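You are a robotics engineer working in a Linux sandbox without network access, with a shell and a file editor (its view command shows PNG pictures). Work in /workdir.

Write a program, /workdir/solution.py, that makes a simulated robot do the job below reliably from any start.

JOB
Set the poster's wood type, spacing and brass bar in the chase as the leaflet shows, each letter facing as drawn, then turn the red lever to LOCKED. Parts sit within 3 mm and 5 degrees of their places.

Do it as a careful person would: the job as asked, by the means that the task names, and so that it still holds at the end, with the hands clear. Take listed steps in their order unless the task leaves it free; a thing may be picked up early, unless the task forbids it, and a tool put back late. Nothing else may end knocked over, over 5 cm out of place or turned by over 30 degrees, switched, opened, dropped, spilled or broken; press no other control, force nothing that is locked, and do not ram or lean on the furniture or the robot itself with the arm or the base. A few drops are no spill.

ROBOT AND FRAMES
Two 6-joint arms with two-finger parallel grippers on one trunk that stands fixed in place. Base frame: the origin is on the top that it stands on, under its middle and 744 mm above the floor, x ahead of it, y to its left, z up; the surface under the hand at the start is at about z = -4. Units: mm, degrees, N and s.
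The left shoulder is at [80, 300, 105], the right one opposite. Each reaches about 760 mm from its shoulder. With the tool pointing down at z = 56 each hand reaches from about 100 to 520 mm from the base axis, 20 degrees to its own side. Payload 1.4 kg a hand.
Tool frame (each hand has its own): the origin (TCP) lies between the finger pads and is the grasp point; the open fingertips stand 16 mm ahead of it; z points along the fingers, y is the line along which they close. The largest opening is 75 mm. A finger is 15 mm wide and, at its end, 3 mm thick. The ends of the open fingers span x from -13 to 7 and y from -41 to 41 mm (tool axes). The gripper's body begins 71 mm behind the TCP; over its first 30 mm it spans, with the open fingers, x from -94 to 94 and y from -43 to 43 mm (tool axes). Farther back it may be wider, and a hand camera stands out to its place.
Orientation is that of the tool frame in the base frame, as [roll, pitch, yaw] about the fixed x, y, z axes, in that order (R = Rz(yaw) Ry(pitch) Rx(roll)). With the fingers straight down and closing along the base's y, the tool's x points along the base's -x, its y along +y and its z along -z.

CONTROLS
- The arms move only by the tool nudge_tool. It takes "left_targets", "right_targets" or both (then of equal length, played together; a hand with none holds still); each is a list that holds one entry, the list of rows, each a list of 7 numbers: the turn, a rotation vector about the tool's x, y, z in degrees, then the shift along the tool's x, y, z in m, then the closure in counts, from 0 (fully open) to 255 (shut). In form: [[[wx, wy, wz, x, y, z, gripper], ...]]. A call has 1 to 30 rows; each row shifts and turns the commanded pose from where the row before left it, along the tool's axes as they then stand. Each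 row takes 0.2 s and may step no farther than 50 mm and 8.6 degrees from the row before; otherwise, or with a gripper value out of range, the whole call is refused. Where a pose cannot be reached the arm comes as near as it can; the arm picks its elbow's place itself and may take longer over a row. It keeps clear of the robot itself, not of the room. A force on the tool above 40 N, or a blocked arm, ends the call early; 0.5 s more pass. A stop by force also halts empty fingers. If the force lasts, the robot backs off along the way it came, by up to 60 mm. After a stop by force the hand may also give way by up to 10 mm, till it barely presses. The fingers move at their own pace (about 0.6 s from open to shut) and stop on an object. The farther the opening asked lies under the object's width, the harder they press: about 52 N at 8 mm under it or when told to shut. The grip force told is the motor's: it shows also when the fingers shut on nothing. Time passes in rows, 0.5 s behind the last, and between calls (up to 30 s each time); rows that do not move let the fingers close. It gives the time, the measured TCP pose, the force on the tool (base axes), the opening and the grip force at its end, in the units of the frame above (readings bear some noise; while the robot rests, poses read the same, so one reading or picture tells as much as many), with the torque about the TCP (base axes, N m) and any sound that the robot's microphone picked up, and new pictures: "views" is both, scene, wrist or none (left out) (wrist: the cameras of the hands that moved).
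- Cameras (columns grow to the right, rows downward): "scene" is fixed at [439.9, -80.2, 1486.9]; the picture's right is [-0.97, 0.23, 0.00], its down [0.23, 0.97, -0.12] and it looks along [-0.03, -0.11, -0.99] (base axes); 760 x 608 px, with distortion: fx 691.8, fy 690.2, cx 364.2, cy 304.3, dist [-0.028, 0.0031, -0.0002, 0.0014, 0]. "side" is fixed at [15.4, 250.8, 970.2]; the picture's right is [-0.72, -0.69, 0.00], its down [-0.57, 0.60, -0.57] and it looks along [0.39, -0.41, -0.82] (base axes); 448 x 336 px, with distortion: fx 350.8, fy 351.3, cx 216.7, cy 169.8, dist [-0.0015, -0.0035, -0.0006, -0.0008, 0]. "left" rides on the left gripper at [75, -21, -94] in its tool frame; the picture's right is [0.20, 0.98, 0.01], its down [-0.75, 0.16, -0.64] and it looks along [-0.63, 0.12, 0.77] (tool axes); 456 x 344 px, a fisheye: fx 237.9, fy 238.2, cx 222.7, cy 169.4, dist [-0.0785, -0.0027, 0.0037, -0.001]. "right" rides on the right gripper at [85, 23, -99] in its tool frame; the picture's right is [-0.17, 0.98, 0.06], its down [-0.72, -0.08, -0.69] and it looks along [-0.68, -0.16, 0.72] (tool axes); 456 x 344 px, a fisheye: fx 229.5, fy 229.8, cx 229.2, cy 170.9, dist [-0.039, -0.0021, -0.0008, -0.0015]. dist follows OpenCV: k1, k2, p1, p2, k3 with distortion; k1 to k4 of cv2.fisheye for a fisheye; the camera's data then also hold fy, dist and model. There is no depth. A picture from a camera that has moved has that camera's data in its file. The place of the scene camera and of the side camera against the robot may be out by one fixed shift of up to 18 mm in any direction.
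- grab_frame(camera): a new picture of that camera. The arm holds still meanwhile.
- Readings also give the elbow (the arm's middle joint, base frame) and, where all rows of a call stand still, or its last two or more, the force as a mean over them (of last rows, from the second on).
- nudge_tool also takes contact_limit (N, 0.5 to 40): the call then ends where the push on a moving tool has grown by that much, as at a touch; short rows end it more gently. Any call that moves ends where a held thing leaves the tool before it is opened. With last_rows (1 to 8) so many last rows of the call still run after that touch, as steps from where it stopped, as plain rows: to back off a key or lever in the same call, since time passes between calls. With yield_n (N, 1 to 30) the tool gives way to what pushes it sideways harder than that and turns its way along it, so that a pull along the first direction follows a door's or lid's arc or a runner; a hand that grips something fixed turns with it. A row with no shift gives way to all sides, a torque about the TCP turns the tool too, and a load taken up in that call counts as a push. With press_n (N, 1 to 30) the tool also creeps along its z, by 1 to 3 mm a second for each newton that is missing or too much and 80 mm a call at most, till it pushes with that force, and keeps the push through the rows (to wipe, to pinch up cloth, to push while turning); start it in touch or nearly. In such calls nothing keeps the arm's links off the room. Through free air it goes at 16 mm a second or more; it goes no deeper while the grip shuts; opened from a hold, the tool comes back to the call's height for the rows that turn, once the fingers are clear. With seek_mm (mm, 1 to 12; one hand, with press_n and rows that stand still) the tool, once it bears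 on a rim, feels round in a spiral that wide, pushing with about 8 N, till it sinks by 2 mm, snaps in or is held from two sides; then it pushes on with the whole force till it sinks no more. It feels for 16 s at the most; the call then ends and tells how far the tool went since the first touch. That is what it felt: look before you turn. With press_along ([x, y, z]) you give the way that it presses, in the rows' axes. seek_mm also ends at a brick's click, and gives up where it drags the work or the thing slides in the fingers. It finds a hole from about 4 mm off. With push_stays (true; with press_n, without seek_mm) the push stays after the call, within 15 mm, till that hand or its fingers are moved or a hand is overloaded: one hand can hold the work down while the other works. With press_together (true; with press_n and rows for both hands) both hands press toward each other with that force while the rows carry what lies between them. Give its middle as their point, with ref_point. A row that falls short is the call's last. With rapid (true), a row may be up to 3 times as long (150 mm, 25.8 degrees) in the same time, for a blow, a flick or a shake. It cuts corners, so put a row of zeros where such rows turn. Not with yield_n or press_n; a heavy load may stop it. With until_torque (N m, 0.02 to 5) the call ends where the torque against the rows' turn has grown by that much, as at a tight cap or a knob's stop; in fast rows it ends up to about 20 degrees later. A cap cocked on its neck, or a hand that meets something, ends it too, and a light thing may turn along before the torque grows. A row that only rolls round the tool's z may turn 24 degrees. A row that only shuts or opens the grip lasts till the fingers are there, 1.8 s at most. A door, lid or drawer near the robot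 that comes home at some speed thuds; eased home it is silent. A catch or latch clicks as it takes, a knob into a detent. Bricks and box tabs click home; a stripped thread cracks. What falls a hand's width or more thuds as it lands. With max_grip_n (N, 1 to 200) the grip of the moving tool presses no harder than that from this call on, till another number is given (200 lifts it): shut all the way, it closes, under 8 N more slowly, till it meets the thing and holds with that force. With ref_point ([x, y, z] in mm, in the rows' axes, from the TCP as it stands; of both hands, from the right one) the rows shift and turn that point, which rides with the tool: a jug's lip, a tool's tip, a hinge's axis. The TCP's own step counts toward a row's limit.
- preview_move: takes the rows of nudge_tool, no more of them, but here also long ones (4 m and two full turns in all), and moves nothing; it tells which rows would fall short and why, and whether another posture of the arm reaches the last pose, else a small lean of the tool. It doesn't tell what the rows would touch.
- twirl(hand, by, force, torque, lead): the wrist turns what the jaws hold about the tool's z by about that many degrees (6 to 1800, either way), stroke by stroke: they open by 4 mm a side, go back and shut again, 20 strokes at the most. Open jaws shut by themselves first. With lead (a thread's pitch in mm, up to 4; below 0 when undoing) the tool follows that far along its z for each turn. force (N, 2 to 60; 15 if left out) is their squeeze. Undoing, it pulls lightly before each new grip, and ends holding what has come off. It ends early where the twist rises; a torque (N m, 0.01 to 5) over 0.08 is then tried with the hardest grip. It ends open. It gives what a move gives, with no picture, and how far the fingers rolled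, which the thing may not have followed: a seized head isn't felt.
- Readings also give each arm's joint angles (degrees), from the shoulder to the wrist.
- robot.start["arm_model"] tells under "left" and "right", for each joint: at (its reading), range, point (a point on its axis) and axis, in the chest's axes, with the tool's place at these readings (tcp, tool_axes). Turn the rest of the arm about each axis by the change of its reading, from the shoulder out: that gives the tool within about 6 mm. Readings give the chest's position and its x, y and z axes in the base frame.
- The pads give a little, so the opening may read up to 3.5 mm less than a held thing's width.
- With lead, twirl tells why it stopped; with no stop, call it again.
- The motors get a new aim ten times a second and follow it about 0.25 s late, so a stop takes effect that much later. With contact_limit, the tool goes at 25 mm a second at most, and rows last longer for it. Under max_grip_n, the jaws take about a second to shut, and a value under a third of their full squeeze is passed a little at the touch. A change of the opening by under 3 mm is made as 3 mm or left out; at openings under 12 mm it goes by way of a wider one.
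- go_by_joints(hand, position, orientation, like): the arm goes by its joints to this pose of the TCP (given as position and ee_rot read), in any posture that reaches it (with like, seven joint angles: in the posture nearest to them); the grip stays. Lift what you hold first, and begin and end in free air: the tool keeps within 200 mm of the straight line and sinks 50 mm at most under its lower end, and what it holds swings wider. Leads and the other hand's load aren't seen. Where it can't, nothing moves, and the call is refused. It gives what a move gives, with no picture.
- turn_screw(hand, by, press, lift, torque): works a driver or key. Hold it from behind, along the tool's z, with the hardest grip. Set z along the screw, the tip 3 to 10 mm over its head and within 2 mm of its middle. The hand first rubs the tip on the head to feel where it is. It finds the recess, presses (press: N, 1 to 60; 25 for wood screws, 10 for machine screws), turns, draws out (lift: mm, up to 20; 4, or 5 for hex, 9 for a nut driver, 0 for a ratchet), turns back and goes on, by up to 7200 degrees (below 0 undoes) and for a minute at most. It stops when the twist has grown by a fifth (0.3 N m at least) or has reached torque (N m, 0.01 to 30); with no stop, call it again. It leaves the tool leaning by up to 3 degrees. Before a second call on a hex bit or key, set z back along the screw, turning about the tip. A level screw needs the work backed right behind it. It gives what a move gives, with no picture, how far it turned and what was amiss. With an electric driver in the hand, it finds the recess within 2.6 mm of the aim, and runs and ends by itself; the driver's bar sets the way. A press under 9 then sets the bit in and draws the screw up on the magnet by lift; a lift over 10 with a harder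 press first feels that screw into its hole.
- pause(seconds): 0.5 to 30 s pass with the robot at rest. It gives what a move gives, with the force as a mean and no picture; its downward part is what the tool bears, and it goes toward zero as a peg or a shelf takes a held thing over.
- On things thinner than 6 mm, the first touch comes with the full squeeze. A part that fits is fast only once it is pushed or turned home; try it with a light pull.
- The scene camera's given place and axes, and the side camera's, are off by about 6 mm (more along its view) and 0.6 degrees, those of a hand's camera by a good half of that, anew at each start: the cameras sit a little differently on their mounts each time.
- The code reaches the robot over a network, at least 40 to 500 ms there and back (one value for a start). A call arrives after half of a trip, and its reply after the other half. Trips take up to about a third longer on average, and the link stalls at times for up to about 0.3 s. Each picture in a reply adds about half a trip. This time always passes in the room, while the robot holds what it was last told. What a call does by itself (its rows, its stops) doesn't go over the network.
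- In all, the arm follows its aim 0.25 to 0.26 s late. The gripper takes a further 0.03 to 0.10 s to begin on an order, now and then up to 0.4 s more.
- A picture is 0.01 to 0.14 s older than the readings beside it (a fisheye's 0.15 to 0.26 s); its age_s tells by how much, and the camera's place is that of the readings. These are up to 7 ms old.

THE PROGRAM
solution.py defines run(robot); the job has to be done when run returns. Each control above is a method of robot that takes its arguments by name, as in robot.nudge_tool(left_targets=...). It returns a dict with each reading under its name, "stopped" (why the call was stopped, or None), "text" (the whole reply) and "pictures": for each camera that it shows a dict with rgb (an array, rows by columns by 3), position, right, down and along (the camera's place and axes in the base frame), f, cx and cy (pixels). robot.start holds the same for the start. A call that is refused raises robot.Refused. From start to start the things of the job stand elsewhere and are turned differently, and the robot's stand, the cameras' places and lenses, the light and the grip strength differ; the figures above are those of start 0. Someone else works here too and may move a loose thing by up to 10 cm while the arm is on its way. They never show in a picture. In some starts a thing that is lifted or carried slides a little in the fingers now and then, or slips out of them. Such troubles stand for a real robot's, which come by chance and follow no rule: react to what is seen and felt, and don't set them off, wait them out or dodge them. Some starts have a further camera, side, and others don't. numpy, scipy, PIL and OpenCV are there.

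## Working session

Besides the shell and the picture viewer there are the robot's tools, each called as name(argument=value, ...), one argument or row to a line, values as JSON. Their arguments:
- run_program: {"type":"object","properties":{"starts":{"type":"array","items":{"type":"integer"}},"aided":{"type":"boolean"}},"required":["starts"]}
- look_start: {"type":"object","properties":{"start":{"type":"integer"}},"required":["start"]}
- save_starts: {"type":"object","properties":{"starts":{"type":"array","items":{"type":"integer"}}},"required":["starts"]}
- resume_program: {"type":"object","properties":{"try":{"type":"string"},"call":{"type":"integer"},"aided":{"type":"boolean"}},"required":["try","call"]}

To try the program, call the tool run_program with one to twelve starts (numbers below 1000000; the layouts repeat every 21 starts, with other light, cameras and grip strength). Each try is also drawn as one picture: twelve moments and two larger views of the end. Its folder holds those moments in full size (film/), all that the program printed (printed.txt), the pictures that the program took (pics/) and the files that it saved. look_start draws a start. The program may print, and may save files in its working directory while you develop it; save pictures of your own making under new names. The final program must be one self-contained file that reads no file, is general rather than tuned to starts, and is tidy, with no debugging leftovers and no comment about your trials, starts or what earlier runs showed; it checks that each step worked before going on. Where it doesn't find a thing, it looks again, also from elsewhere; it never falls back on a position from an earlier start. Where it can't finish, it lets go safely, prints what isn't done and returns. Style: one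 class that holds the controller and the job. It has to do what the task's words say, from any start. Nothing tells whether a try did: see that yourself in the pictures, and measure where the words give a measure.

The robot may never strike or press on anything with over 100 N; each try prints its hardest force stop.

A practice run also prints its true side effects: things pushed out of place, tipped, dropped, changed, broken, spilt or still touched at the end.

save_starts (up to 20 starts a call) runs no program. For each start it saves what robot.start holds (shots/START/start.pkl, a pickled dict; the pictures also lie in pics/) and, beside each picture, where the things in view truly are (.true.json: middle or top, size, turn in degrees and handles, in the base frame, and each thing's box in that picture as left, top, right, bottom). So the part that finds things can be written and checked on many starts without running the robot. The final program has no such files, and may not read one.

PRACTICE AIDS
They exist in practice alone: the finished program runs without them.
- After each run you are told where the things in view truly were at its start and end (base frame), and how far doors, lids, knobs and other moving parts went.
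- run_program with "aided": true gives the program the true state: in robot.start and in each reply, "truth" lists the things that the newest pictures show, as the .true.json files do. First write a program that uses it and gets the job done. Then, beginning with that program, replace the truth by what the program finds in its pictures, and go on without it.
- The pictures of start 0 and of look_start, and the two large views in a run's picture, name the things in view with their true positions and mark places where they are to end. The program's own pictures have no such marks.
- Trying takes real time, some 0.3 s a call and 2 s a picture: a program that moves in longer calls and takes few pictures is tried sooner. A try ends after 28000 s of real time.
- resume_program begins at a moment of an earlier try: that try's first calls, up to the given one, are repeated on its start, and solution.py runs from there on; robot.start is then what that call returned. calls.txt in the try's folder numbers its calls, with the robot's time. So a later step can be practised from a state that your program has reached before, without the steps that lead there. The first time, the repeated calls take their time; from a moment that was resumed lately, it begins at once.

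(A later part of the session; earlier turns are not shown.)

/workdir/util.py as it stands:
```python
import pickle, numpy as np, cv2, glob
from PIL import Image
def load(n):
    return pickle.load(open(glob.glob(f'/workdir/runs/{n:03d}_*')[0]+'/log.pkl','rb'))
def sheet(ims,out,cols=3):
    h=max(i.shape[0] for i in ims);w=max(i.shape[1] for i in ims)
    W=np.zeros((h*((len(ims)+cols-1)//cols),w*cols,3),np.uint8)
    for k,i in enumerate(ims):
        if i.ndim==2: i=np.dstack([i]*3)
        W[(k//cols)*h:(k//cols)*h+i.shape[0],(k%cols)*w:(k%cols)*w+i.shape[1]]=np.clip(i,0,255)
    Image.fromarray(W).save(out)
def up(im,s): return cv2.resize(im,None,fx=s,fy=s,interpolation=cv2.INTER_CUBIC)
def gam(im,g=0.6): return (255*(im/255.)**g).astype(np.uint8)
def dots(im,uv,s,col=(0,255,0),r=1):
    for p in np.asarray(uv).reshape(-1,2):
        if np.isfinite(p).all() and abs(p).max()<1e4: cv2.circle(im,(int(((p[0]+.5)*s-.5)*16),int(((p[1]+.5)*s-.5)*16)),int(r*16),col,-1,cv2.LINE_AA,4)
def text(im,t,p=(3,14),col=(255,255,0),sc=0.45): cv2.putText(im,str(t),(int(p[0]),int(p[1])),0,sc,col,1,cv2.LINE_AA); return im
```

```bash
cd /workdir && cat src/p4_parts.py; cat dev.py; cat build.sh; cat sm.py; cat vw.py; cat ed.py
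```

```text
# ------------------------------------------------------- parts in pictures


def make_view(picture, pose, scale, doubt):
    """A picture with its camera's pose; doubt is how far heights in it may be out."""
    rgb = picture['rgb'].astype(np.float32)
    grid = np.stack(np.meshgrid(np.arange(rgb.shape[1]), np.arange(rgb.shape[0])), -1)
    rim = (norm(grid - (picture['cx'], picture['cy']), axis=-1) > 0.96 * picture['f']) & (picture['model'] == 'fisheye')
    return Record(lens=picture, pose=pose, scale=scale, doubt=doubt, rgb=rgb, gray=rgb.mean(2), hidden=rim,
                  rays=rays(picture, grid), close=picture['model'] == 'fisheye')


def level(view, table):
    """Makes the view's colours relative to the bare table, which is the lighter half of the given pixels."""
    colours = view.rgb[table]
    low, high = np.percentile(colours.sum(1), (55, 90))
    rgb = view.rgb / np.median(colours[(colours.sum(1) >= low) & (colours.sum(1) <= high)], 0)
    small = cv2.resize(rgb, None, fx=0.25, fy=0.25, interpolation=cv2.INTER_AREA)
    free = cv2.resize(view.hidden.astype(np.float32), small.shape[1::-1], interpolation=cv2.INTER_AREA) == 0
    white = np.ones_like(small)
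    for tolerance, dimmest, width in ((0.15, 0.55, 12), (0.09, 0.7, 6), (0.06, 0.8, 4)):
        light, warmth, tint = np.moveaxis(small / white @ TONES, -1, 0)
        bare = free & (np.hypot(warmth, tint) < tolerance) & (light > dimmest) & (light < 2 - dimmest)
        white = (blur(small * bare[..., None], width) + 0.01 * white) / (blur(bare, width)[..., None] + 0.01)
    view.gray, view.image = rgb.mean(2), rgb / cv2.resize(white, rgb.shape[1::-1])


@functools.lru_cache(maxsize=None)
def faces(kind, sides):
    """A part's faces from back to front: labels 1 to 3 by their axis, 4 and 5 for the flank and face of the glyph."""
    low, high = -HALF[kind], HALF[kind] - [0, 0, RELIEF * (kind in GLYPH)]
    body = []
    for axis in np.flatnonzero(sides):
        corners = np.roll(at_height(CORNERS, sides[axis]), axis + 1, axis=1)
        body.append((int(axis) + 1, [dense(np.where(corners > 0, high, low), 12 if kind in STRIPS else 3)]))
    glyph = [(label, [dense(at_height(ring, high[2] + RELIEF * rise), 2) for ring in GLYPH[kind]])
             for label, rise in ((4, 0), (4, 0.5), (5, 1)) if kind in GLYPH]
    ordered = body + glyph if sides[2] > 0 else glyph + body
    ends = iter(np.cumsum([len(ring) for _, rings in ordered for ring in rings]))
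    spans = [(label, [np.s_[end - len(ring):end] for ring, end in zip(rings, ends)]) for label, rings in ordered]
    return np.vstack([ring for _, rings in ordered for ring in rings]), spans


def render(kind, eye, to_pixels, shape, fine):
    """The share of each pixel that each of a part's five kinds of face covers."""
    points, spans = faces(kind, tuple(np.sign(eye) * (np.abs(eye) > HALF[kind])))
    uv = np.round(((np.clip(to_pixels(points), -3000, 3000) + 0.5) * fine - 0.5) * 16).astype(np.int32)
    labels = np.zeros((shape[0] * fine, shape[1] * fine), np.uint8)
    for label, rings in spans:
        cv2.fillPoly(labels, [uv[ring] for ring in rings], label, shift=4)
    labels = cv2.erode(labels, None) if fine > 2 else labels
    return np.stack([cv2.resize(cv2.compare(labels, k, cv2.CMP_EQ), shape[::-1], interpolation=cv2.INTER_AREA)
                     for k in range(1, 6)], -1).astype(np.float32) / 255


def usual_colours(kind, pose, gleam=1):
    light = 0.55 + (gleam - 0.55) * np.abs(pose[2, [0, 1, 2, 2, 2]])
    return np.minimum(np.array([COLOUR[kind]] * 3 + [INK] * 2) * light[:, None], GLARE).astype(np.float32)


def tones_for(view, kind):
    """Steel differs from the table by little more than its cool hue, above all from far overhead."""
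    weights = (1, 1, 1) if kind not in SPACERS else (1.3, 1.8, 0.7) if view.close else (0.7, 2.5, 0.7)
    return TONES * np.array(weights, np.float32)


def draw(view, kind, pose, softness):
    """The part as it would look there, in the colours that suit the picture best."""
    T = rescaled(inv(view.pose) @ pose, 1 / view.scale)
    uv = project(view.lens, dense(box_corners((T, HALF[kind])), 4))
    pad = 7 + 4 * softness
    low, high = np.clip([uv.min(0) - pad, uv.max(0) + pad], 0, view.gray.shape[::-1]).astype(int)
    if (high - low).min() < 8:
        return None
    crop = np.s_[low[1]:high[1], low[0]:high[0]]
    seen, free = view.image[crop], ~view.hidden[crop]
    cover = blur(render(kind, inv(T)[:3, 3], lambda P: project(view.lens, apply(T, P)) - low, free.shape, 4), 0.8)
    body = cover.sum(2)
    use = free & (blur(body, 0.7 + softness) > 0.02)
    if (body * free).sum() < 15:
        return None
    outside = ((blur(body, 0.7) < 0.03) & free) + np.float32(1e-6)
    ground = blur(seen * outside[..., None], 2.5) / blur(outside, 2.5)[..., None]
    A, y = cover[use], (seen - (1 - body)[..., None] * ground)[use]
    weight, usual = np.ones((len(A), 1), np.float32), usual_colours(kind, pose)
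    for _ in range(2):
        colours = np.linalg.solve(A.T @ (A * weight) + 0.5 * np.eye(5), A.T @ (y * weight) + 0.5 * usual)
        weight = 1 / (1 + ((A @ colours - y) ** 2).sum(1, keepdims=True) / 0.15 ** 2)
    drawn = cover @ colours.astype(np.float32) + (1 - body)[..., None] * ground
    return Record(T=T, low=low, seen=seen, drawn=drawn, use=use, free=free, cover=cover, body=body, ground=ground,
                  colours=colours, usual=usual)


def fit_part(view, kind, guess, sigma, steps=(2, 1.5, 1, 0.7, 0.7, 0.7)):
    """Refines a part's pose on the picture; sigma is the doubt in the guess, in the part's axes."""
    x, prior, half = np.zeros(6), np.diag(1 / np.square(sigma)), HALF[kind]
    pose, tones = guess, tones_for(view, kind) if kind in SPACERS else np.eye(3)
    for softness in steps:
        d = draw(view, kind, pose, softness)
        if d is None:
            return None
        error = blur((d.drawn - d.seen) @ tones * d.free[..., None], softness)[d.use]
        down, right = np.gradient(blur(d.drawn @ tones, softness), axis=(0, 1))
        eye = inv(d.T)[:3, 3]
        ray = rays(view.lens, np.argwhere(d.use)[:, ::-1] + d.low) @ d.T[:3, :3] + 1e-9
        a, b = (-half - eye) / ray, (half - eye) / ray
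        depth = np.minimum(np.minimum(a, b).max(1), np.maximum(a, b).min(1))
        flow = pose_jacobian(view.lens, d.T, np.clip(eye + ray * depth[:, None], -half, half))[1]
        J = -(right[d.use][:, :, None] * flow[:, None, 0] + down[d.use][:, :, None] * flow[:, None, 1]).reshape(-1, 6)
        square = (error ** 2).sum(1)
        weight = np.repeat(1 / (np.median(square) + square / 9 + 1e-5), 3) / (4 + 12 * softness ** 2)
        x -= np.linalg.solve(J.T @ (J * weight[:, None]) + prior, J.T @ (weight * error.ravel()) + prior @ x)
        pose = guess @ twist(np.r_[x[:3] * view.scale, x[3:]])
    return rate(view, kind, pose)


def rate(view, kind, pose):
    """How much of the picture the part explains (gain), and what share it leaves unexplained (misfit)."""
    d = draw(view, kind, pose, 0)
    if d is None:
        return None
    lights = np.arange(0.5, 2.4 if kind == 'bar' else 1.7, 0.02)
    lit = np.minimum(d.usual * lights[:, None, None], GLARE if kind == 'bar' else 2)
    best = norm(lit - d.colours, axis=2).argmin(0)
    light, colours = lights[best], (0.3 * d.colours + 0.7 * lit[best, range(5)]).astype(np.float32)
    shade = np.clip(d.ground.mean(2, keepdims=True), 0.75, 1.1)
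    drawn = d.cover @ colours + (1 - d.body)[..., None] * shade
    tones = tones_for(view, kind)
    bare, left = ((blur((d.seen - other) * d.free[..., None], 0.8)[d.use] @ tones) ** 2 for other in (shade, drawn))
    return Record(kind=kind, pose=pose, gain=bare.sum() - 3 * left.sum(), misfit=left.sum() / bare.sum(),
                  hue_misfit=left[:, 1].sum() / bare[:, 1].sum(), shown=(d.body * d.free).sum() / d.body.sum(),
                  light=light[np.abs(pose[2, :3]).argmax()], d=d)


def guesses(view, spot, reach, kinds):
    """For each kind and way round, the pose on the table that best matches the picture round the spot."""
    step, found = 1.8 * view.scale, []
    eye = view.pose[:3, 3]
    free = (~view.hidden).astype(np.float32)
    image = blur(view.image - 1, max(0.3, 0.4 * step * view.lens['f'] / norm(eye - spot)))
    for kind in kinds:
        half, tones = HALF[kind] * view.scale, tones_for(view, kind)
        top = spot[2] + 2 * half[2]
        n = int(norm(half[:2]) / step + 2 * half[2] * min(norm((eye - spot)[:2]) / (eye[2] - spot[2]), 1) / step) + 2
        m = int((reach + half[0] * (kind in STRIPS)) / step)
        grid = spot[:2] + step * np.stack(np.meshgrid(*[np.arange(-n - m, n + m + 1)] * 2), -1)
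        uv = pixels(view, at_height(grid, top))
        seen, weight = sample(image, uv) @ tones, sample(free, uv)[..., None]
        layers = np.dstack([seen, np.ones_like(weight), (seen ** 2).sum(2)]) * weight

        def flatten(points):
            way = apply(pose, points * view.scale) - eye
            return (eye[:2] + way[:, :2] * ((top - eye[2]) / way[:, 2:]) - spot[:2]) / step + n

        best = []
        for yaw in range(0, 180 if kind in EITHER_WAY else 360, 4 if kind in STRIPS else 12):
            pose = shift(*spot) @ shift(z=half[2]) @ turn(z=yaw * DEG)
            cover = blur(render(kind, apply(inv(pose), eye) / view.scale, flatten, (2 * n + 1,) * 2, 2), 0.7)
            body, gains = cover.sum(2), []
            for gleam in GLEAMS.get(kind, (1,)):
                drawn = cover @ (usual_colours(kind, pose, gleam) - 1) - (0.4 * blur(body, 3) * (1 - body))[..., None]
                drawn = drawn @ tones
                pattern = np.dstack([4 * drawn, -2 * (drawn ** 2).sum(2), -body])
                gains.append(cv2.matchTemplate(layers, pattern, cv2.TM_CCORR))
            _, gain, _, (column, row) = cv2.minMaxLoc(np.max(gains, 0))
            best.append((gain, kind, shift(*(grid[row + n, column + n] - spot[:2])) @ pose))
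        peaks = maximum_filter1d([gain for gain, _, _ in best], 5, mode='wrap')
        found += [guess for guess, peak in zip(best, peaks) if guess[0] == peak]
    return sorted(found, key=lambda g: -g[0])


def identify(view, spot, reach, kinds):
    """The best fitting parts round a spot on the table, best first."""
    rough = guesses(view, spot, reach, kinds)
    rough = [g for g in rough[:8] if g[0] > rough[0][0] - 0.3 * abs(rough[0][0])]
    fits = [fit_part(view, kind, pose, (6, 6, view.doubt, 0.01, 0.01, 0.2)) for _, kind, pose in rough]
    return sorted(filter(None, fits), key=lambda fit: -fit.gain)


def box_outline(view, box):
    """Mask of the pixels whose rays meet a box, and how far off they meet it."""
    pose, half = box
    depth = np.full(view.gray.shape, np.inf, np.float32)
    uv = pixels(view, dense(box_corners(box)[[0, 1, 2, 3, 0, 4, 5, 6, 7, 4]], 8))
    low, high = np.clip([uv.min(0) - 2, uv.max(0) + 3], 0, depth.shape[::-1]).astype(int)
    crop = np.s_[low[1]:high[1], low[0]:high[0]]
    T = inv(pose) @ view.pose
    ray = view.rays[crop] @ T[:3, :3].T + 1e-9
    a, b = (-half - T[:3, 3]) / ray, (half - T[:3, 3]) / ray
    near, far = np.minimum(a, b).max(-1), np.maximum(a, b).min(-1)
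    depth[crop] = np.where((near < far) & (far > 0), near, np.inf)
    return np.isfinite(depth), depth


def screened(view, others, own=None):
    """The view with other things hidden, except where they lie behind the box own."""
    mine = np.inf if own is None else box_outline(view, own)[1]
    covered = np.zeros_like(view.hidden)
    for box in others:
        covered |= box_outline(view, box)[1] < mine
    return Record(**{**vars(view), 'hidden': view.hidden | grow(covered, 1)})


def plausible(fit):
    return (fit is not None and fit.shown > 0.3 and fit.misfit < 0.3 and fit.hue_misfit < 0.5
            and (fit.light > 0.62 or fit.kind not in SPACERS))


def find_parts(view, region, floor):
    """The parts that lie on the plane z = floor within a region of the picture."""
    light, warmth, _ = np.moveaxis(blur(view.image, 2) @ TONES, -1, 0)
    parts = []
    for strength, kinds in ((warmth / 0.12, (*GLYPH, *STRIPS)), (-warmth / 0.06 * (light > 0.45), SPACERS)):
        strength = strength * (region & ~grow(view.hidden, 3))
        for _ in range(40):
            _, peak, _, seed = cv2.minMaxLoc(strength)
            if peak < 1:
                break
            spot = on_plane(view, seed, floor + 12)
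            strength[grow(box_outline(view, (shift(*spot), 12))[0], 1)] = 0
            fits = identify(view, at_height(spot[:2], floor), 28, kinds)
            if DEBUG: DEBUG.append((seed, peak, fits))
            if fits and plausible(fits[0]):
                fits[0].rivals = {fit.kind for fit in fits if fit.gain > 0.8 * fits[0].gain}
                parts.append(fits[0])
                view = screened(view, [(fits[0].pose, HALF[fits[0].kind] * view.scale)])
                strength[grow(view.hidden, 3)] = 0
    return parts




# ===================== development hooks (not part of the final program)
import pickle, time, traceback
DEBUG = None
np.set_printoptions(suppress=True, linewidth=200, precision=2)
LOG = open('log.txt', 'w'); VIEWS = []; CALLS = []
def say(*a): print(len(CALLS), *a, file=LOG, flush=True)
def P(T): return '(%.1f %.1f %.1f y%.1f t%.1f)' % (*T[:3, 3], yaw_of(T) / DEG, np.arccos(min(abs(T[2, 2]), 1)) / DEG)
class Tap:
    def __init__(s, r): s.r = r; s.start = r.start; s.Refused = r.Refused; s.t = 0
    def __getattr__(s, n):
        def f(**k):
            t = time.time(); out = getattr(s.r, n)(**k); s.t += time.time() - t
            CALLS.append((n, k, out)); return out
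        return f
def snapshot(s):
    return pickle.dumps({k: v for k, v in vars(s).items() if k not in ('robot', 'reading')})
_fe = fit_edges
def fit_edges(view, camera, edges, sigma, reaches):
    f = _fe(view, camera, edges, sigma, reaches); d = between(camera, f.pose)
    say('   edges', edges.__name__, f.hits, '%.2f' % f.share, d[:3], d[3:] / DEG); return f
class Dev(Typesetter):
    def follow(s, arm, path, touching=False, views='none'):
        g = path[-1]
        try: super().follow(arm, path, touching, views)
        finally: say('      mv', arm.hand[0], len(path), 'T' if touching else '', P(s.tool(arm)), s.tool(arm)[:3, 3] - s.posture(arm, g)[0][:3, 3], 'dq', (arm.q - g) / DEG, 'bias', arm.bias / DEG, 'w', arm.width, s.reading[arm.hand + '_ft_force'], s.reading['stopped'] or '', *[l for l in s.reading['text'].split('\n') if not l.startswith(('left_', 'right_', 'chest', 't:', 'left joints', 'right joints', 'truth'))])
    def look(s, arm):
        v = super().look(arm); VIEWS.append((len(CALLS), arm.hand, snapshot(s))); say('  look', len(VIEWS) - 1, arm.hand); return v
    def overhead(s, pose):
        v = super().overhead(pose); VIEWS.append((len(CALLS), 'scene', snapshot(s))); say('  look', len(VIEWS) - 1, 'scene'); return v
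    def calibrate(s, arm, d):
        super().calibrate(arm, d); say('  cal', arm.hand, len(arm.sightings), arm.errors[:3], arm.errors[3:] / DEG, '%.4f' % s.scale)
    def take_in(s, view, *a, **k):
        old = list(s.loose); r = super().take_in(view, *a, **k)
        say('  take_in', len(s.loose), 'gone', *[p.kind + P(p.pose) for p in old if not any(p is o for o in s.loose)], 'new', *[p.kind + P(p.pose) for p in s.loose if not any(p is o for o in old)]); return r
    def refit(s, view, part):
        f = super().refit(view, part); say('   refit', part.kind, F(f, part.pose)); return f
    def inspect(s, arm, view, part):
        super().inspect(arm, view, part); say(' INSPECT', part.kind, P(part.pose), 'fix', s.tool(arm)[:3, 3] - (inv(arm.fix) @ s.tool(arm))[:3, 3])
    def plan(s, part, slot=None):
        t = time.time(); r = super().plan(part, slot)
        say('PLAN', part.kind, P(part.pose), r and (r[0].hand, r[1].side, r[1].skew, r[1].tilt, '%.1f' % r[1].cost, r[1].seat[:3, 3], r[2] is not None and P(r[2])), '%.1fs' % (time.time() - t), 't', s.reading['t']); return r
    def sight_load(s, arm, view):
        seat = arm.load.seat
        try: return super().sight_load(arm, view)
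        finally: say(' LOAD', arm.load.kind, F(LAST[0], s.tool(arm) @ seat), 'w %.1f' % (arm.width - arm.load.width))
    def let_go(s, arm, rest, *a):
        d = between(rest, s.tool(arm) @ arm.load.seat); say(' DOWN', arm.load.kind, d[:3], d[3:] / DEG); super().let_go(arm, rest, *a)
    def push(s, slot, *a):
        r = super().push(slot, *a); say(' PUSHED', slot.kind, '%.1f' % (slot.part.pose[0, 3] - slot.pose[0, 3])); return r
def F(f, T):
    if f is None: return 'none'
    d = between(T, f.pose); return '%s %s mis %.2f hue %.2f shown %.2f %s' % (d[:3], d[3:] / DEG, f.misfit, f.hue_misfit, f.shown, 'ok' if plausible(f) else 'BAD')
_fp, LAST = fit_part, [None]
def fit_part(*a, **k):
    LAST[0] = _fp(*a, **k); return LAST[0]
def run(robot):
    t = time.time(); tap = Tap(robot); d = Dev(tap)
    try: job(d)
    except Exception: say(traceback.format_exc()); print(traceback.format_exc()[-600:])
    say('time %.0f in calls %.0f sim %s' % (time.time() - t, tap.t, d.reading['t']))
    for n, k, out in CALLS:
        for p in out.get('pictures', {}).values(): p['rgb'] = cv2.imencode('.png', p['rgb'])[1]
    pickle.dump((robot.start, CALLS, VIEWS), open('log.pkl', 'wb'))
def job(d): d.run()
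#!/bin/bash
cd /workdir; cat src/p*.py dev.py "$@" > solution.py; python3 -m py_compile solution.py
python3 chk.py
import sys,glob,re
for r in sorted(glob.glob('/workdir/runs/'+sys.argv[1]+'*')):
    try: L=open(r+'/log.txt').read().split('\n')
    except: continue
    print('==',r[14:],L[-2],'| picks',sum(' LOAD' in l for l in L),'reloc',sum('PLAN' in l and 'False)' not in l for l in L))
    last=''
    for l in L:
        if 'PLAN' in l: last=re.sub(r'array\(.*?\), ','',l.split('PLAN')[1])[:90]
        if 'TROUBLE' in l or 'Error' in l: print('  ',l[:150],'<',last)
from lib import *
import sys
ims=[]
for a in sys.argv[1:]:
    if '_' in a: run=a.replace('_','_start'); V=runlog(run)[2]; continue
    i=min(range(len(V)),key=lambda k:abs(V[k][0]-int(a))); d,arm,v=state(run,i)
    if arm is None:
        v=d.overhead(rescaled(d.scene,d.scale)); d2=state(run,min(i+1,len(V)-1))[0]; ims.append(show(v,d2.parts())); continue
    if norm(d.tool(arm)[:2,3])<130: d.sight_chase(arm,v)
    ps=d.parts()+([Record(kind=arm.load.kind,pose=d.tool(arm)@arm.load.seat)] if arm.load else [])
    ps=[p for p in ps if norm((p.pose-d.tool(arm))[:2,3])<90]
    ims.append(text(show(v,ps,hid=False)[20:250,80:380].copy(),V[i][0]))
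sheet(ims,'v/a.png',min(4,len(ims)))
import glob
def _find(a):
    hits=[p for p in sorted(glob.glob('/workdir/src/p*.py'))+['/workdir/dev.py'] if a in open(p).read()]
    assert hits,('NOT FOUND',a); return hits[0]
def rep(a,new):
    p=_find(a); s=open(p).read(); assert s.count(a)==1,('MANY',a); open(p,'w').write(s.replace(a,new))
def sub(a,b,new):
    p=_find(a); s=open(p).read(); i=s.index(a); j=s.index(b,i+len(a)); open(p,'w').write(s[:i]+new+s[j:])
```

View /workdir/start0/pics/000_scene.png

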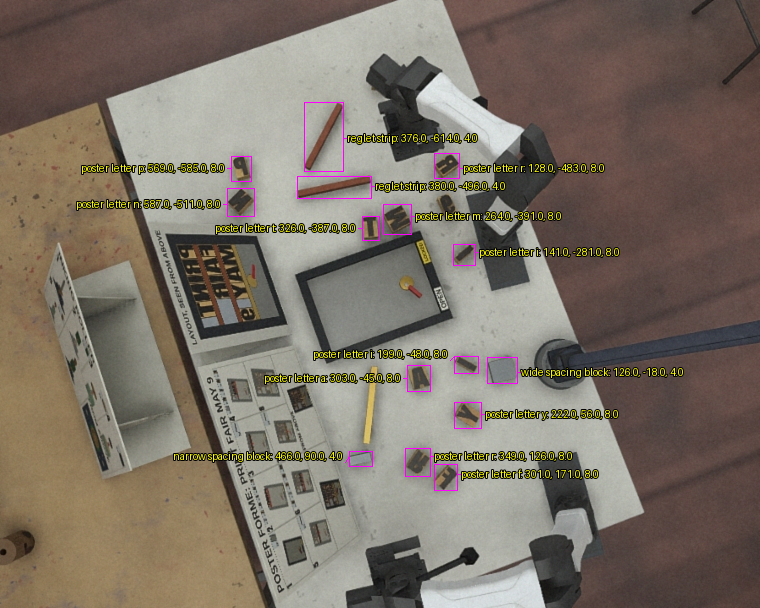

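```bash
cd /workdir && ./build.sh
```

```text
find_parts undefined {'DEBUG'}
turn_lever undefined {'say'}
work undefined {'say'}
```

run_program(
  starts=[2,5,3,4],
)

```text
start 2: the program ran to its end; ended at 1432 s after 877 calls; force stops 0; side effects: none; picture: runs/012_start2/film.png
truly, at the start (base frame, mm): poster letter p middle [366.0, -21.0, 3.0], turned -17.0 degrees; poster letter r middle [254.0, -19.0, 3.0], turned 5.0 degrees; poster letter i middle [149.0, 443.0, 3.0], turned 165.0 degrees; poster letter n middle [82.0, -42.0, 3.0], turned 162.0 degrees; poster letter t middle [440.0, 325.0, 3.0], turned -166.0 degrees; narrow spacing block middle [425.0, 64.0, -1.0], turned -137.0 degrees; reglet strip middle [447.0, 439.0, -1.0], turned -90.0 degrees; poster letter f middle [127.0, 192.0, 3.0], turned -110.0 degrees; poster letter a middle [305.0, -265.0, 3.0], turned 49.0 degrees; poster letter i middle [320.0, 327.0, 3.0], turned 178.0 degrees; poster letter r middle [499.0, 410.0, 3.0], turned -179.0 degrees; wide spacing block middle [341.0, 54.0, -1.0], turned 166.0 degrees; reglet strip middle [218.0, -139.0, -1.0], turned -151.0 degrees; poster letter m middle [336.0, 430.0, 3.0], turned 10.0 degrees; poster letter a middle [249.0, 47.0, 3.0], turned -125.0 degrees; poster letter y middle [305.0, 544.0, 3.0], turned 133.0 degrees
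truly, at the end (base frame, mm): poster letter p middle [407.0, 136.0, 8.0], turned -93.0 degrees; poster letter r middle [408.0, 164.0, 8.0], turned -93.0 degrees; poster letter i middle [356.0, 189.0, 8.0], turned -93.0 degrees; poster letter n middle [411.0, 209.0, 8.0], turned 87.0 degrees; poster letter t middle [412.0, 239.0, 8.0], turned -93.0 degrees; narrow spacing block middle [413.0, 261.0, 4.0], turned 87.0 degrees; reglet strip middle [383.0, 197.0, 4.0], turned 87.0 degrees; poster letter f middle [354.0, 136.0, 8.0], turned -93.0 degrees; poster letter a middle [305.0, -265.0, 3.0], turned 49.0 degrees; poster letter i middle [410.0, 186.0, 8.0], turned 87.0 degrees; poster letter r middle [357.0, 211.0, 8.0], turned -93.0 degrees; wide spacing block middle [359.0, 249.0, 4.0], turned -93.0 degrees; reglet strip middle [330.0, 200.0, 4.0], turned 87.0 degrees; poster letter m middle [336.0, 430.0, 3.0], turned 10.0 degrees; poster letter a middle [355.0, 165.0, 8.0], turned -93.0 degrees; poster letter y middle [305.0, 544.0, 3.0], turned 133.0 degrees
Stopped: the narrow does not sit well in the fingers. Not set: 9, narrow, Y, A, M, bar. The lever is not locked.

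start 5: the program ran to its end; ended at 5543 s after 13062 calls; force stops 0; side effects: none; picture: runs/012_start5/film.png
truly, at the start (base frame, mm): poster letter p middle [96.0, -7.0, 11.0], turned 169.0 degrees; poster letter r middle [491.0, -328.0, 11.0], turned 8.0 degrees; poster letter i middle [396.0, -188.0, 11.0], turned -10.0 degrees; poster letter n middle [326.0, -281.0, 11.0], turned 63.0 degrees; poster letter t middle [267.0, -251.0, 11.0], turned 164.0 degrees; narrow spacing block middle [333.0, -196.0, 7.0], turned -168.0 degrees; reglet strip middle [267.0, -496.0, 7.0], turned -61.0 degrees; poster letter f middle [370.0, 145.0, 11.0], turned 136.0 degrees; poster letter a middle [397.0, -325.0, 11.0], turned -65.0 degrees; poster letter i middle [184.0, 66.0, 11.0], turned 150.0 degrees; poster letter r middle [220.0, 246.0, 11.0], turned 46.0 degrees; wide spacing block middle [210.0, 168.0, 7.0], turned 178.0 degrees; reglet strip middle [340.0, -479.0, 7.0], turned 96.0 degrees; poster letter m middle [314.0, -339.0, 11.0], turned 47.0 degrees; poster letter a middle [191.0, 332.0, 11.0], turned -161.0 degrees; poster letter y middle [37.0, 132.0, 11.0], turned -148.0 degrees
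truly, at the end (base frame, mm): poster letter p middle [46.0, -107.0, 11.0], turned -174.0 degrees; poster letter r middle [491.0, -328.0, 11.0], turned 8.0 degrees; poster letter i middle [406.0, -241.0, 11.0], turned -8.0 degrees; poster letter n middle [392.0, -27.0, 16.0], turned 97.0 degrees; poster letter t middle [387.0, 3.0, 16.0], turned -83.0 degrees; narrow spacing block middle [387.0, 25.0, 12.0], turned -83.0 degrees; reglet strip middle [267.0, -496.0, 7.0], turned -61.0 degrees; poster letter f middle [370.0, 145.0, 11.0], turned 136.0 degrees; poster letter a middle [397.0, -325.0, 11.0], turned -65.0 degrees; poster letter i middle [398.0, -50.0, 16.0], turned -83.0 degrees; poster letter r middle [402.0, -71.0, 16.0], turned -83.0 degrees; wide spacing block middle [210.0, 168.0, 7.0], turned 178.0 degrees; reglet strip middle [340.0, -479.0, 7.0], turned 96.0 degrees; poster letter m middle [314.0, -339.0, 11.0], turned 47.0 degrees; poster letter a middle [191.0, 332.0, 11.0], turned -161.0 degrees; poster letter y middle [37.0, 132.0, 11.0], turned -148.0 degrees
Stopped: the P cannot be taken. Not set: narrow, T, N, I, R, P, reglet, F, A, I, R, wide, reglet, 9, narrow, Y, A, M, bar. The lever is not locked.

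start 3: the program ran to its end; ended at 858 s after 1385 calls; force stops 0; side effects: none; picture: runs/012_start3/film.png
truly, at the start (base frame, mm): poster letter p middle [327.0, 50.0, 10.0], turned -123.0 degrees; poster letter r middle [245.0, -391.0, 10.0], turned -173.0 degrees; poster letter i middle [347.0, -24.0, 10.0], turned 101.0 degrees; poster letter n middle [394.0, -682.0, 10.0], turned 35.0 degrees; poster letter t middle [314.0, 172.0, 10.0], turned -19.0 degrees; narrow spacing block middle [86.0, -495.0, 5.0], turned -48.0 degrees; reglet strip middle [227.0, -16.0, 5.0], turned 102.0 degrees; poster letter f middle [160.0, -150.0, 10.0], turned -73.0 degrees; poster letter a middle [384.0, -592.0, 10.0], turned -46.0 degrees; poster letter i middle [203.0, -554.0, 10.0], turned -33.0 degrees; poster letter r middle [343.0, -496.0, 10.0], turned -100.0 degrees; wide spacing block middle [431.0, 43.0, 5.0], turned 160.0 degrees; reglet strip middle [447.0, -494.0, 5.0], turned 90.0 degrees; poster letter m middle [378.0, -389.0, 10.0], turned -119.0 degrees; poster letter a middle [410.0, 137.0, 10.0], turned -151.0 degrees; poster letter y middle [103.0, 57.0, 10.0], turned 163.0 degrees
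truly, at the end (base frame, mm): poster letter p middle [467.0, -261.0, 15.0], turned -83.0 degrees; poster letter r middle [464.0, -231.0, 15.0], turned -83.0 degrees; poster letter i middle [461.0, -208.0, 15.0], turned -83.0 degrees; poster letter n middle [458.0, -182.0, 15.0], turned -83.0 degrees; poster letter t middle [454.0, -150.0, 15.0], turned -83.0 degrees; narrow spacing block middle [86.0, -495.0, 5.0], turned -48.0 degrees; reglet strip middle [227.0, -16.0, 5.0], turned 102.0 degrees; poster letter f middle [160.0, -150.0, 10.0], turned -73.0 degrees; poster letter a middle [384.0, -592.0, 10.0], turned -46.0 degrees; poster letter i middle [203.0, -554.0, 10.0], turned -33.0 degrees; poster letter r middle [343.0, -496.0, 10.0], turned -100.0 degrees; wide spacing block middle [431.0, 43.0, 5.0], turned 160.0 degrees; reglet strip middle [447.0, -494.0, 5.0], turned 90.0 degrees; poster letter m middle [378.0, -389.0, 10.0], turned -119.0 degrees; poster letter a middle [410.0, 137.0, 10.0], turned -151.0 degrees; poster letter y middle [103.0, 57.0, 10.0], turned 163.0 degrees
Stopped: a step does not succeed. Not set: narrow, N, I, reglet, F, A, I, R, wide, reglet, 9, narrow, Y, A, M, bar. The lever is not locked.

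start 4: the program ran to its end; ended at 491 s after 377 calls; force stops 0; side effects: the hand isn't clear of fm f1; picture: runs/012_start4/film.png
truly, at the start (base frame, mm): poster letter p middle [184.0, -107.0, 2.0], turned 44.0 degrees; poster letter r middle [120.0, -447.0, 2.0], turned 87.0 degrees; poster letter i middle [151.0, 105.0, 2.0], turned -137.0 degrees; poster letter n middle [301.0, -719.0, 2.0], turned -141.0 degrees; poster letter t middle [372.0, 59.0, 2.0], turned -180.0 degrees; narrow spacing block middle [164.0, -518.0, -2.0], turned -164.0 degrees; reglet strip middle [450.0, -62.0, -2.0], turned -98.0 degrees; poster letter f middle [117.0, -217.0, 2.0], turned -23.0 degrees; poster letter a middle [240.0, -461.0, 2.0], turned 80.0 degrees; poster letter i middle [367.0, 169.0, 2.0], turned -130.0 degrees; poster letter r middle [275.0, -110.0, 2.0], turned 44.0 degrees; wide spacing block middle [132.0, -598.0, -2.0], turned 34.0 degrees; reglet strip middle [353.0, -492.0, -2.0], turned 3.0 degrees; poster letter m middle [348.0, -436.0, 2.0], turned 16.0 degrees; poster letter a middle [127.0, -364.0, 2.0], turned 22.0 degrees; poster letter y middle [260.0, -396.0, 2.0], turned -80.0 degrees
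truly, at the end (base frame, mm): poster letter p middle [411.0, -320.0, 7.0], turned -89.0 degrees; poster letter r middle [120.0, -447.0, 2.0], turned 87.0 degrees; poster letter i middle [410.0, -272.0, 7.0], turned 91.0 degrees; poster letter n middle [410.0, -250.0, 7.0], turned 91.0 degrees; poster letter t middle [409.0, -221.0, 7.0], turned -89.0 degrees; narrow spacing block middle [408.0, -199.0, 3.0], turned 91.0 degrees; reglet strip middle [450.0, -62.0, -2.0], turned -98.0 degrees; poster letter f middle [295.0, -92.0, 2.0], turned 66.0 degrees; poster letter a middle [240.0, -461.0, 2.0], turned 80.0 degrees; poster letter i middle [367.0, 169.0, 2.0], turned -130.0 degrees; poster letter r middle [411.0, -293.0, 7.0], turned -89.0 degrees; wide spacing block middle [132.0, -598.0, -2.0], turned 34.0 degrees; reglet strip middle [384.0, -263.0, 3.0], turned -89.0 degrees; poster letter m middle [348.0, -436.0, 2.0], turned 16.0 degrees; poster letter a middle [127.0, -364.0, 2.0], turned 22.0 degrees; poster letter y middle [260.0, -396.0, 2.0], turned -80.0 degrees
Stopped: a pose is out of the right arm's reach. Not set: F, A, I, R, wide, reglet, 9, narrow, Y, A, M, bar. The lever is not locked.
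```

```bash
cd /workdir && python3 sm.py 012; cat lib.py
```

```text
== 012_start2 877 time 1143 in calls 1023 sim 1432.3 | picks 27 reloc 1
   499 TROUBLE the I does not lie as it seemed to <  I (159.5 213.0 5.9 y5.3 t0.2) ('left', 0, 0, 10, '1.0', False) 0.0s t 823.5
   524 TROUBLE the R does not lie as it seemed to <  R (172.2 221.4 5.9 y3.5 t0.0) ('left', 0, 0, 10, '1.0', False) 0.0s t 876.5
   721 TROUBLE the 9 is not where it was <  9 (-204.1 -184.2 5.9 y95.9 t0.3) ('left', 2, 0, 20, '2.8', False) 10.7s t 1135.9
   760 TROUBLE the narrow does not sit well in the fingers <  narrow (-103.0 -262.7 1.9 y1.6 t0.0) ('left', 0, 0, 0, '0.0', False) 0.4s t 1203.6
   781 TROUBLE the narrow does not sit well in the fingers <  narrow (0.7 -177.1 1.9 y0.2 t0.0) ('left', 0, 0, 0, '0.0', False) 0.1s t 1244.5
   802 TROUBLE the narrow does not sit well in the fingers <  narrow (0.6 -175.9 1.9 y0.1 t0.0) ('left', 0, 0, 0, '0.0', False) 0.1s t 1281.7
   823 TROUBLE the narrow does not sit well in the fingers <  narrow (0.3 -176.7 1.9 y0.1 t0.0) ('left', 0, 0, 0, '0.0', False) 0.1s t 1316.6
   842 TROUBLE the narrow does not sit well in the fingers <  narrow (-0.5 -173.3 1.9 y0.2 t0.0) ('left', 0, 0, 0, '0.0', False) 0.1s t 1352.7
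   864 TROUBLE the narrow does not sit well in the fingers <  narrow (-2.5 -173.0 1.9 y-0.2 t0.0) ('left', 0, 0, 0, '0.0', False) 0.1s t 1386.3
== 012_start3 1385 time 804 in calls 685 sim 858.3 | picks 9 reloc 3
== 012_start4 377 time 459 in calls 366 sim 491.2 | picks 8 reloc 2
   277 TROUBLE the right arm fell short <  F (-203.2 52.3 5.7 y-22.9 t0.5) ('right', 0, 12, -28, '8.7', '(-25.0 175.0 5.7 y90.0 t0.0
   372 TROUBLE a pose is out of the right arm's reach <  F (-203.2 52.3 5.7 y-24.1 t0.0) ('right', 0, 24, -20, '12.8', '(-25.0 175.0 5.7 y60.0 t0.
   373 TROUBLE a pose is out of the right arm's reach <  F (-203.2 52.3 5.7 y-24.1 t0.0) ('right', 0, 24, -20, '12.8', '(-25.0 175.0 5.7 y60.0 t0.
   374 TROUBLE a pose is out of the right arm's reach <  F (-203.2 52.3 5.7 y-24.1 t0.0) ('right', 0, 24, -20, '12.8', '(-25.0 175.0 5.7 y60.0 t0.
   375 TROUBLE a pose is out of the right arm's reach <  F (-203.2 52.3 5.7 y-24.1 t0.0) ('right', 0, 24, -20, '12.8', '(-25.0 175.0 5.7 y60.0 t0.
== 012_start5 13062 time 4898 in calls 4319 sim 5542.8 | picks 6 reloc 6
   118 TROUBLE the I is not where it was <  I (67.1 -145.2 6.0 y163.8 t0.0) ('right', 2, 0, 0, '0.0', False) 0.1s t 286.1
   3680 TROUBLE the P cannot be taken <  P (-275.5 -25.5 6.0 y179.9 t0.0) None 775.9s t 881.7
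   6034 TROUBLE the P cannot be taken <  P (-275.5 -25.5 6.0 y179.9 t0.0) None 817.7s t 1811.0
   8386 TROUBLE the P cannot be taken <  P (-275.5 -25.5 6.0 y179.9 t0.0) None 834.6s t 2742.2
   10725 TROUBLE the P cannot be taken <  P (-275.5 -25.5 6.0 y179.9 t0.0) None 819.0s t 3678.3
   13055 TROUBLE the P cannot be taken <  P (-275.5 -25.5 6.0 y179.9 t0.0) None 788.6s t 4609.8
import glob
_s=''.join(open(_f).read() for _f in sorted(glob.glob('/workdir/src/p*.py'))); open('/tmp/all.py','w').write(_s); exec(compile(_s,'/tmp/all.py','exec')); say=print
from util import load,sheet,up,gam,dots,text,pickle
np.set_printoptions(suppress=True,linewidth=200,precision=2)
SCALE={0:1.143,1:1.044,2:1.028,3:1.12,4:.982,5:1.029,6:1.143,7:1.081,8:.994,9:1.093,10:1.071}
DEBUG=[0]
def P(T): return '(%.1f %.1f %.1f y%.1f t%.1f)' % (*T[:3, 3], yaw_of(T) / DEG, np.arccos(min(abs(T[2, 2]), 1)) / DEG)
_R={}
def runlog(run):
    if run not in _R: _R.clear(); _R[run]=pickle.load(open(f'/workdir/runs/{run}/log.pkl','rb'))
    return _R[run]
def reply(run,n):
    out=dict(runlog(run)[1][n-1][2]); out['pictures']={k:{**p,'rgb':cv2.imdecode(p['rgb'],1)} for k,p in out.get('pictures',{}).items()}; return out
class Off(Typesetter):
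    def __init__(s): pass
    def follow(s,*a,**k): pass
    def park(s,*a,**k): pass
def state(run,i):
    """controller state at look i, its arm and the view (hand views only)"""
    start,C,V=runlog(run); n,hand,snap=V[i]; d=Off(); vars(d).update(pickle.loads(snap)); r=reply(run,n)
    d.robot=Record(start=start,grab_frame=lambda camera:r,preview_move=lambda **k:dict(text='')); d.reading=r
    if hand=='scene': return d,None,None
    arm=[a for a in d.arms if a.hand==hand][0]; return d,arm,d.look(arm)
def show(v,parts=(),s=1,hid=True):
    im=np.clip(v.image*190,0,255).astype(np.uint8)
    if hid: im[v.hidden]=im[v.hidden]*[.6,.8,.6]+[0,30,0]
    im=up(im,s) if s!=1 else im
    for p in parts:
        c=box_corners((p.pose,HALF[p.kind]*v.scale)); uv=(pixels(v,dense(c[4:],6))+.5)*s-.5
        cv2.polylines(im,[(uv*16).astype(np.int32)],True,(0,0,255),1,cv2.LINE_AA,4); text(im,p.kind[:3],uv.max(0),(255,0,0))
    return im
```

```bash
cd /workdir && grep -E "PLAN|TROUBLE|LOAD|DOWN|INSPECT" runs/012_start5/log.txt | cut -c1-190 | head -50; echo; grep -E "PLAN|TROUBLE|PUSHED|refit" runs/012_start3/log.txt | cut -c1-150 | tail -42 | head -30
```

```text
56 PLAN narrow (0.5 -147.0 1.9 y4.9 t0.2) ('right', 0, 0, 10, '1.0', array([ 1.37,  0.  , 14.93]), False) 0.2s t 147.5
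59  INSPECT narrow (3.0 -146.1 1.9 y5.8 t0.0) fix [ 4.73  1.87 -0.36]
66  LOAD narrow [-4.46  0.39 -4.79] [-0.02  3.18 -0.12] mis 0.04 hue 1.13 shown 0.91 BAD w -0.8
69  DOWN narrow [ 0.07 -0.64 -4.47] [-0.11  0.08 -0.17]
74 PLAN T (-71.3 -193.4 6.0 y157.4 t0.5) ('right', 2, 0, 10, '1.0', array([ 1.56,  0.  , 15.99]), False) 0.2s t 212.0
77  INSPECT T (-71.3 -193.4 6.0 y157.1 t0.0) fix [0.82 2.44 0.03]
84  LOAD T [-1.3   0.66 -2.06] [ 0.25 -0.56 -0.04] mis 0.04 hue 0.05 shown 0.91 ok w -0.8
88  DOWN T [-0.89 -2.03 -0.64] [-0.29  0.19 -0.11]
92 PLAN N (-15.8 -230.6 6.0 y55.9 t0.0) ('right', 0, 0, 0, '0.0', array([ 0.5 ,  0.  , 14.99]), False) 0.1s t 248.9
95  INSPECT N (-15.8 -230.6 6.0 y54.6 t0.0) fix [0.1  1.15 3.13]
102  LOAD N [0.71 0.55 1.86] [ 0.08 -3.65 -0.16] mis 0.04 hue 0.05 shown 0.89 ok w -0.8
111  DOWN N [-1.95 -1.01 -2.25] [-0.63  0.79  0.1 ]
115 PLAN I (67.1 -145.2 6.0 y163.8 t0.0) ('right', 2, 0, 0, '0.0', array([ 0.5 ,  0.  , 14.99]), False) 0.1s t 286.1
118 TROUBLE the I is not where it was
120 PLAN I (-116.0 129.7 6.0 y142.8 t0.7) ('right', 0, 0, 0, '0.0', array([ 0.5 ,  0.  , 14.99]), False) 0.5s t 298.0
124  INSPECT I (-116.0 129.7 6.0 y143.7 t0.0) fix [1.34 0.51 1.18]
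133  LOAD I [ 1.86 -0.23 -3.58] [ 0.01  0.9  -0.1 ] mis 0.02 hue 0.05 shown 0.90 ok w -0.8
138  DOWN I [ 0.06 -0.46 -4.43] [-0.25 -0.1   0.02]
142 PLAN R (-59.9 302.8 6.0 y38.8 t0.9) ('left', 0, 0, 20, '2.8', array([ 2.89,  0.  , 16.56]), False) 0.5s t 347.9
147  INSPECT R (-59.9 302.8 6.0 y39.5 t0.0) fix [-1.27 -4.11  0.35]
154  LOAD R [ 0.33  0.64 -0.15] [-0.08  0.74  0.29] mis 0.17 hue 0.13 shown 0.91 ok w -0.8
162  DOWN R [-1.14  4.07  0.11] [ 0.66 -0.06  0.74]
1319 PLAN P (-211.3 68.1 6.0 y165.1 t0.4) ('left', 2, 0, -10, '1.0', array([-0.46,  0.  , 15.43]), '(-275.0 -25.0 6.0 y180.0 t0.0)') 458.1s t 409.4
1322  INSPECT P (-211.3 68.1 6.0 y163.4 t0.0) fix [ 2.36 -1.07  1.91]
1329  LOAD P [-0.87 -0.81 -1.53] [-0.15 -3.89 -0.08] mis 0.03 hue 0.05 shown 0.91 ok w -0.8
1332  DOWN P [ 0.66  0.66 -1.52] [ 0.19 -0.25 -0.02]
3680 PLAN P (-275.5 -25.5 6.0 y179.9 t0.0) None 775.9s t 881.7
3680 TROUBLE the P cannot be taken
6034 PLAN P (-275.5 -25.5 6.0 y179.9 t0.0) None 817.7s t 1811.0
6034 TROUBLE the P cannot be taken
8386 PLAN P (-275.5 -25.5 6.0 y179.9 t0.0) None 834.6s t 2742.2
8386 TROUBLE the P cannot be taken
10725 PLAN P (-275.5 -25.5 6.0 y179.9 t0.0) None 819.0s t 3678.3
10725 TROUBLE the P cannot be taken
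13055 PLAN P (-275.5 -25.5 6.0 y179.9 t0.0) None 788.6s t 4609.8
13055 TROUBLE the P cannot be taken

1246    refit narrow [ 1.4  -2.66 -0.48] [-0.25 -0.14 -3.67] mis 0.25 hue 0.28 shown 0.26 BAD
1246    refit T [ 0.35 -3.02 -0.35] [ 0.06 -2.9  -0.01] mis 0.10 hue 0.08 shown 0.55 ok
1246    refit N [ 1.89 -1.64 -0.25] [-1.71 -0.11 -0.45] mis 0.12 hue 0.68 shown 0.66 BAD
1246    refit I [ 0.52 -1.8  -0.56] [ 0.15 -0.19  3.36] mis 0.16 hue 0.43 shown 0.53 ok
1246    refit R [ 0.76 -1.65 -0.84] [-0.85  0.41  1.02] mis 0.20 hue 0.34 shown 0.86 ok
1246    refit P [-0.08 -3.34 -0.42] [-0.73  0.24  0.25] mis 0.09 hue 0.06 shown 0.97 ok
1251  PUSHED narrow 1.5
1259  PUSHED T 2.7
1264  PUSHED N 3.0
1271  PUSHED I 2.5
1277  PUSHED R 2.5
1282  PUSHED P 3.0
1287    refit narrow [ 1.17 -2.44 -0.81] [-0.64 -0.56 -2.34] mis 0.25 hue 0.28 shown 0.28 BAD
1287    refit T [ 0.09 -2.9  -0.51] [-0.82 -2.08  0.32] mis 0.09 hue 0.07 shown 0.56 ok
1287    refit N [ 2.18 -2.51 -0.07] [-2.28 -0.59 -0.8 ] mis 0.11 hue 0.53 shown 0.66 BAD
1287    refit I [ 0.25 -0.54 -1.07] [ 0.18 -0.74 -1.1 ] mis 0.15 hue 0.68 shown 0.56 BAD
1287    refit R [ 0.83 -1.99 -0.48] [-1.55  0.57  0.71] mis 0.17 hue 0.30 shown 0.86 ok
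1287    refit P [ 0.49 -3.58 -0.12] [-0.61 -0.01  0.46] mis 0.10 hue 0.06 shown 0.96 ok
1292  PUSHED narrow 2.3
1298  PUSHED T 2.6
1307  PUSHED N 3.6
1314  PUSHED I 2.5
1320  PUSHED R 2.8
1327  PUSHED P 2.6
1332    refit narrow [ 2.19 -2.68  0.28] [ 0.09 -0.1  -2.56] mis 0.18 hue 0.16 shown 0.27 BAD
1332    refit T [ 0.5  -2.76 -0.14] [ 0.08 -2.15 -0.62] mis 0.10 hue 0.08 shown 0.57 ok
1332    refit N [ 1.8  -2.32 -0.75] [ 0.16 -1.03 -3.8 ] mis 0.13 hue 0.73 shown 0.66 BAD
1332    refit I [ 0.34 -1.42 -0.7 ] [-1.11 -0.45 -1.15] mis 0.13 hue 0.40 shown 0.56 ok
1332    refit R [-0.04 -2.34 -0.55] [-1.3   0.38  0.53] mis 0.14 hue 0.25 shown 0.86 ok
1332    refit P [-0.44 -2.72 -1.31] [ 0.5   0.06 -0.88] mis 0.10 hue 0.06 shown 0.96 ok
```

```bash
cd /workdir && grep -E "PLAN|TROUBLE|LOAD|DOWN|INSPECT" runs/012_start2/log.txt | cut -c1-150 | tail -36; python3 vw.py 012_2 721 760 781 802 499 524
```

```text
747 PLAN narrow (-103.0 -262.7 1.9 y1.6 t0.0) ('left', 0, 0, 0, '0.0', array([ 0.5 ,  0.  , 13.92]), False) 0.4s t 1203.6
750  INSPECT narrow (-103.0 -262.7 1.9 y1.6 t0.0) fix [-1.01 -0.49 -0.94]
760  LOAD narrow [1.05 0.45 0.37] [-0.11 -1.55  0.19] mis 0.66 hue 0.71 shown 0.88 BAD w -0.5
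760 TROUBLE the narrow does not sit well in the fingers
764  LOAD narrow [ 2.72  0.37 -1.73] [-0.19  4.8   0.22] mis 0.07 hue 0.55 shown 0.90 BAD w -0.5
766  DOWN narrow [ 0.7  -2.24 -2.47] [ 0.19 -0.63  0.26]
769 PLAN narrow (0.7 -177.1 1.9 y0.2 t0.0) ('left', 0, 0, 0, '0.0', array([ 0.5 ,  0.  , 13.92]), False) 0.1s t 1244.5
772  INSPECT narrow (-0.2 -180.3 1.9 y1.6 t0.0) fix [ 2.99 -2.21 -0.74]
781  LOAD narrow [ 0.89  0.37 -1.1 ] [-0.06  0.46  0.13] mis 0.63 hue 0.70 shown 0.89 BAD w -0.5
781 TROUBLE the narrow does not sit well in the fingers
785  LOAD narrow [ 2.86  0.41 -3.61] [-0.12  5.    0.15] mis 0.07 hue 0.65 shown 0.91 BAD w -0.5
788  DOWN narrow [ 0.29 -0.88 -2.43] [-0.31 -0.46  0.15]
791 PLAN narrow (0.6 -175.9 1.9 y0.1 t0.0) ('left', 0, 0, 0, '0.0', array([ 0.5 ,  0.  , 13.92]), False) 0.1s t 1281.7
794  INSPECT narrow (-1.5 -179.0 1.9 y0.7 t0.0) fix [ 2.69 -2.13 -0.92]
802  LOAD narrow [ 1.79 -0.49 -1.68] [-0.12 -0.37  0.18] mis 0.65 hue 0.71 shown 0.89 BAD w -0.5
802 TROUBLE the narrow does not sit well in the fingers
806  LOAD narrow [ 3.9   0.41 -4.34] [-0.35  4.57  0.37] mis 0.08 hue 0.89 shown 0.91 BAD w -0.5
808  DOWN narrow [ 0.64 -1.74 -2.72] [-0.23 -0.22  0.13]
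811 PLAN narrow (0.3 -176.7 1.9 y0.1 t0.0) ('left', 0, 0, 0, '0.0', array([ 0.5 ,  0.  , 13.92]), False) 0.1s t 1316.6
814  INSPECT narrow (-0.8 -179.4 1.9 y0.9 t0.0) fix [ 3.36 -2.05 -1.09]
823  LOAD narrow [ 2.71  0.28 -2.93] [-0.13 -1.83  0.21] mis 0.63 hue 0.67 shown 0.89 BAD w -0.8
823 TROUBLE the narrow does not sit well in the fingers
827  LOAD narrow [ 4.18  0.53 -4.7 ] [-0.31  3.78  0.34] mis 0.08 hue 0.84 shown 0.90 BAD w -0.8
829  DOWN narrow [-0.48  1.7  -3.01] [0.44 0.15 0.1 ]
832 PLAN narrow (-0.5 -173.3 1.9 y0.2 t0.0) ('left', 0, 0, 0, '0.0', array([ 0.5 ,  0.  , 13.92]), False) 0.1s t 1352.7
835  INSPECT narrow (-1.6 -176.7 1.9 y1.3 t0.0) fix [ 2.77 -2.7  -0.76]
842  LOAD narrow [ 2.19  0.48 -2.56] [-0.11 -0.63  0.22] mis 0.64 hue 0.70 shown 0.89 BAD w -0.8
842 TROUBLE the narrow does not sit well in the fingers
846  LOAD narrow [ 3.67  0.52 -4.38] [-0.15  5.23  0.18] mis 0.07 hue 0.62 shown 0.91 BAD w -0.8
848  DOWN narrow [-1.93  1.32 -2.15] [ 0.27  0.18 -0.13]
851 PLAN narrow (-2.5 -173.0 1.9 y-0.2 t0.0) ('left', 0, 0, 0, '0.0', array([ 0.5 ,  0.  , 13.92]), False) 0.1s t 1386.3
854  INSPECT narrow (-3.4 -175.7 1.9 y1.3 t0.0) fix [ 2.68 -2.3  -0.35]
864  LOAD narrow [ 1.27  0.42 -1.45] [-0.12 -1.08  0.22] mis 0.69 hue 0.75 shown 0.89 BAD w -0.8
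864 TROUBLE the narrow does not sit well in the fingers
868  LOAD narrow [ 2.62  0.37 -3.34] [-0.31  4.44  0.38] mis 0.07 hue 0.84 shown 0.91 BAD w -0.8
870  DOWN narrow [-0.89 -1.04 -2.59] [-0.04  0.07 -0.05]
```

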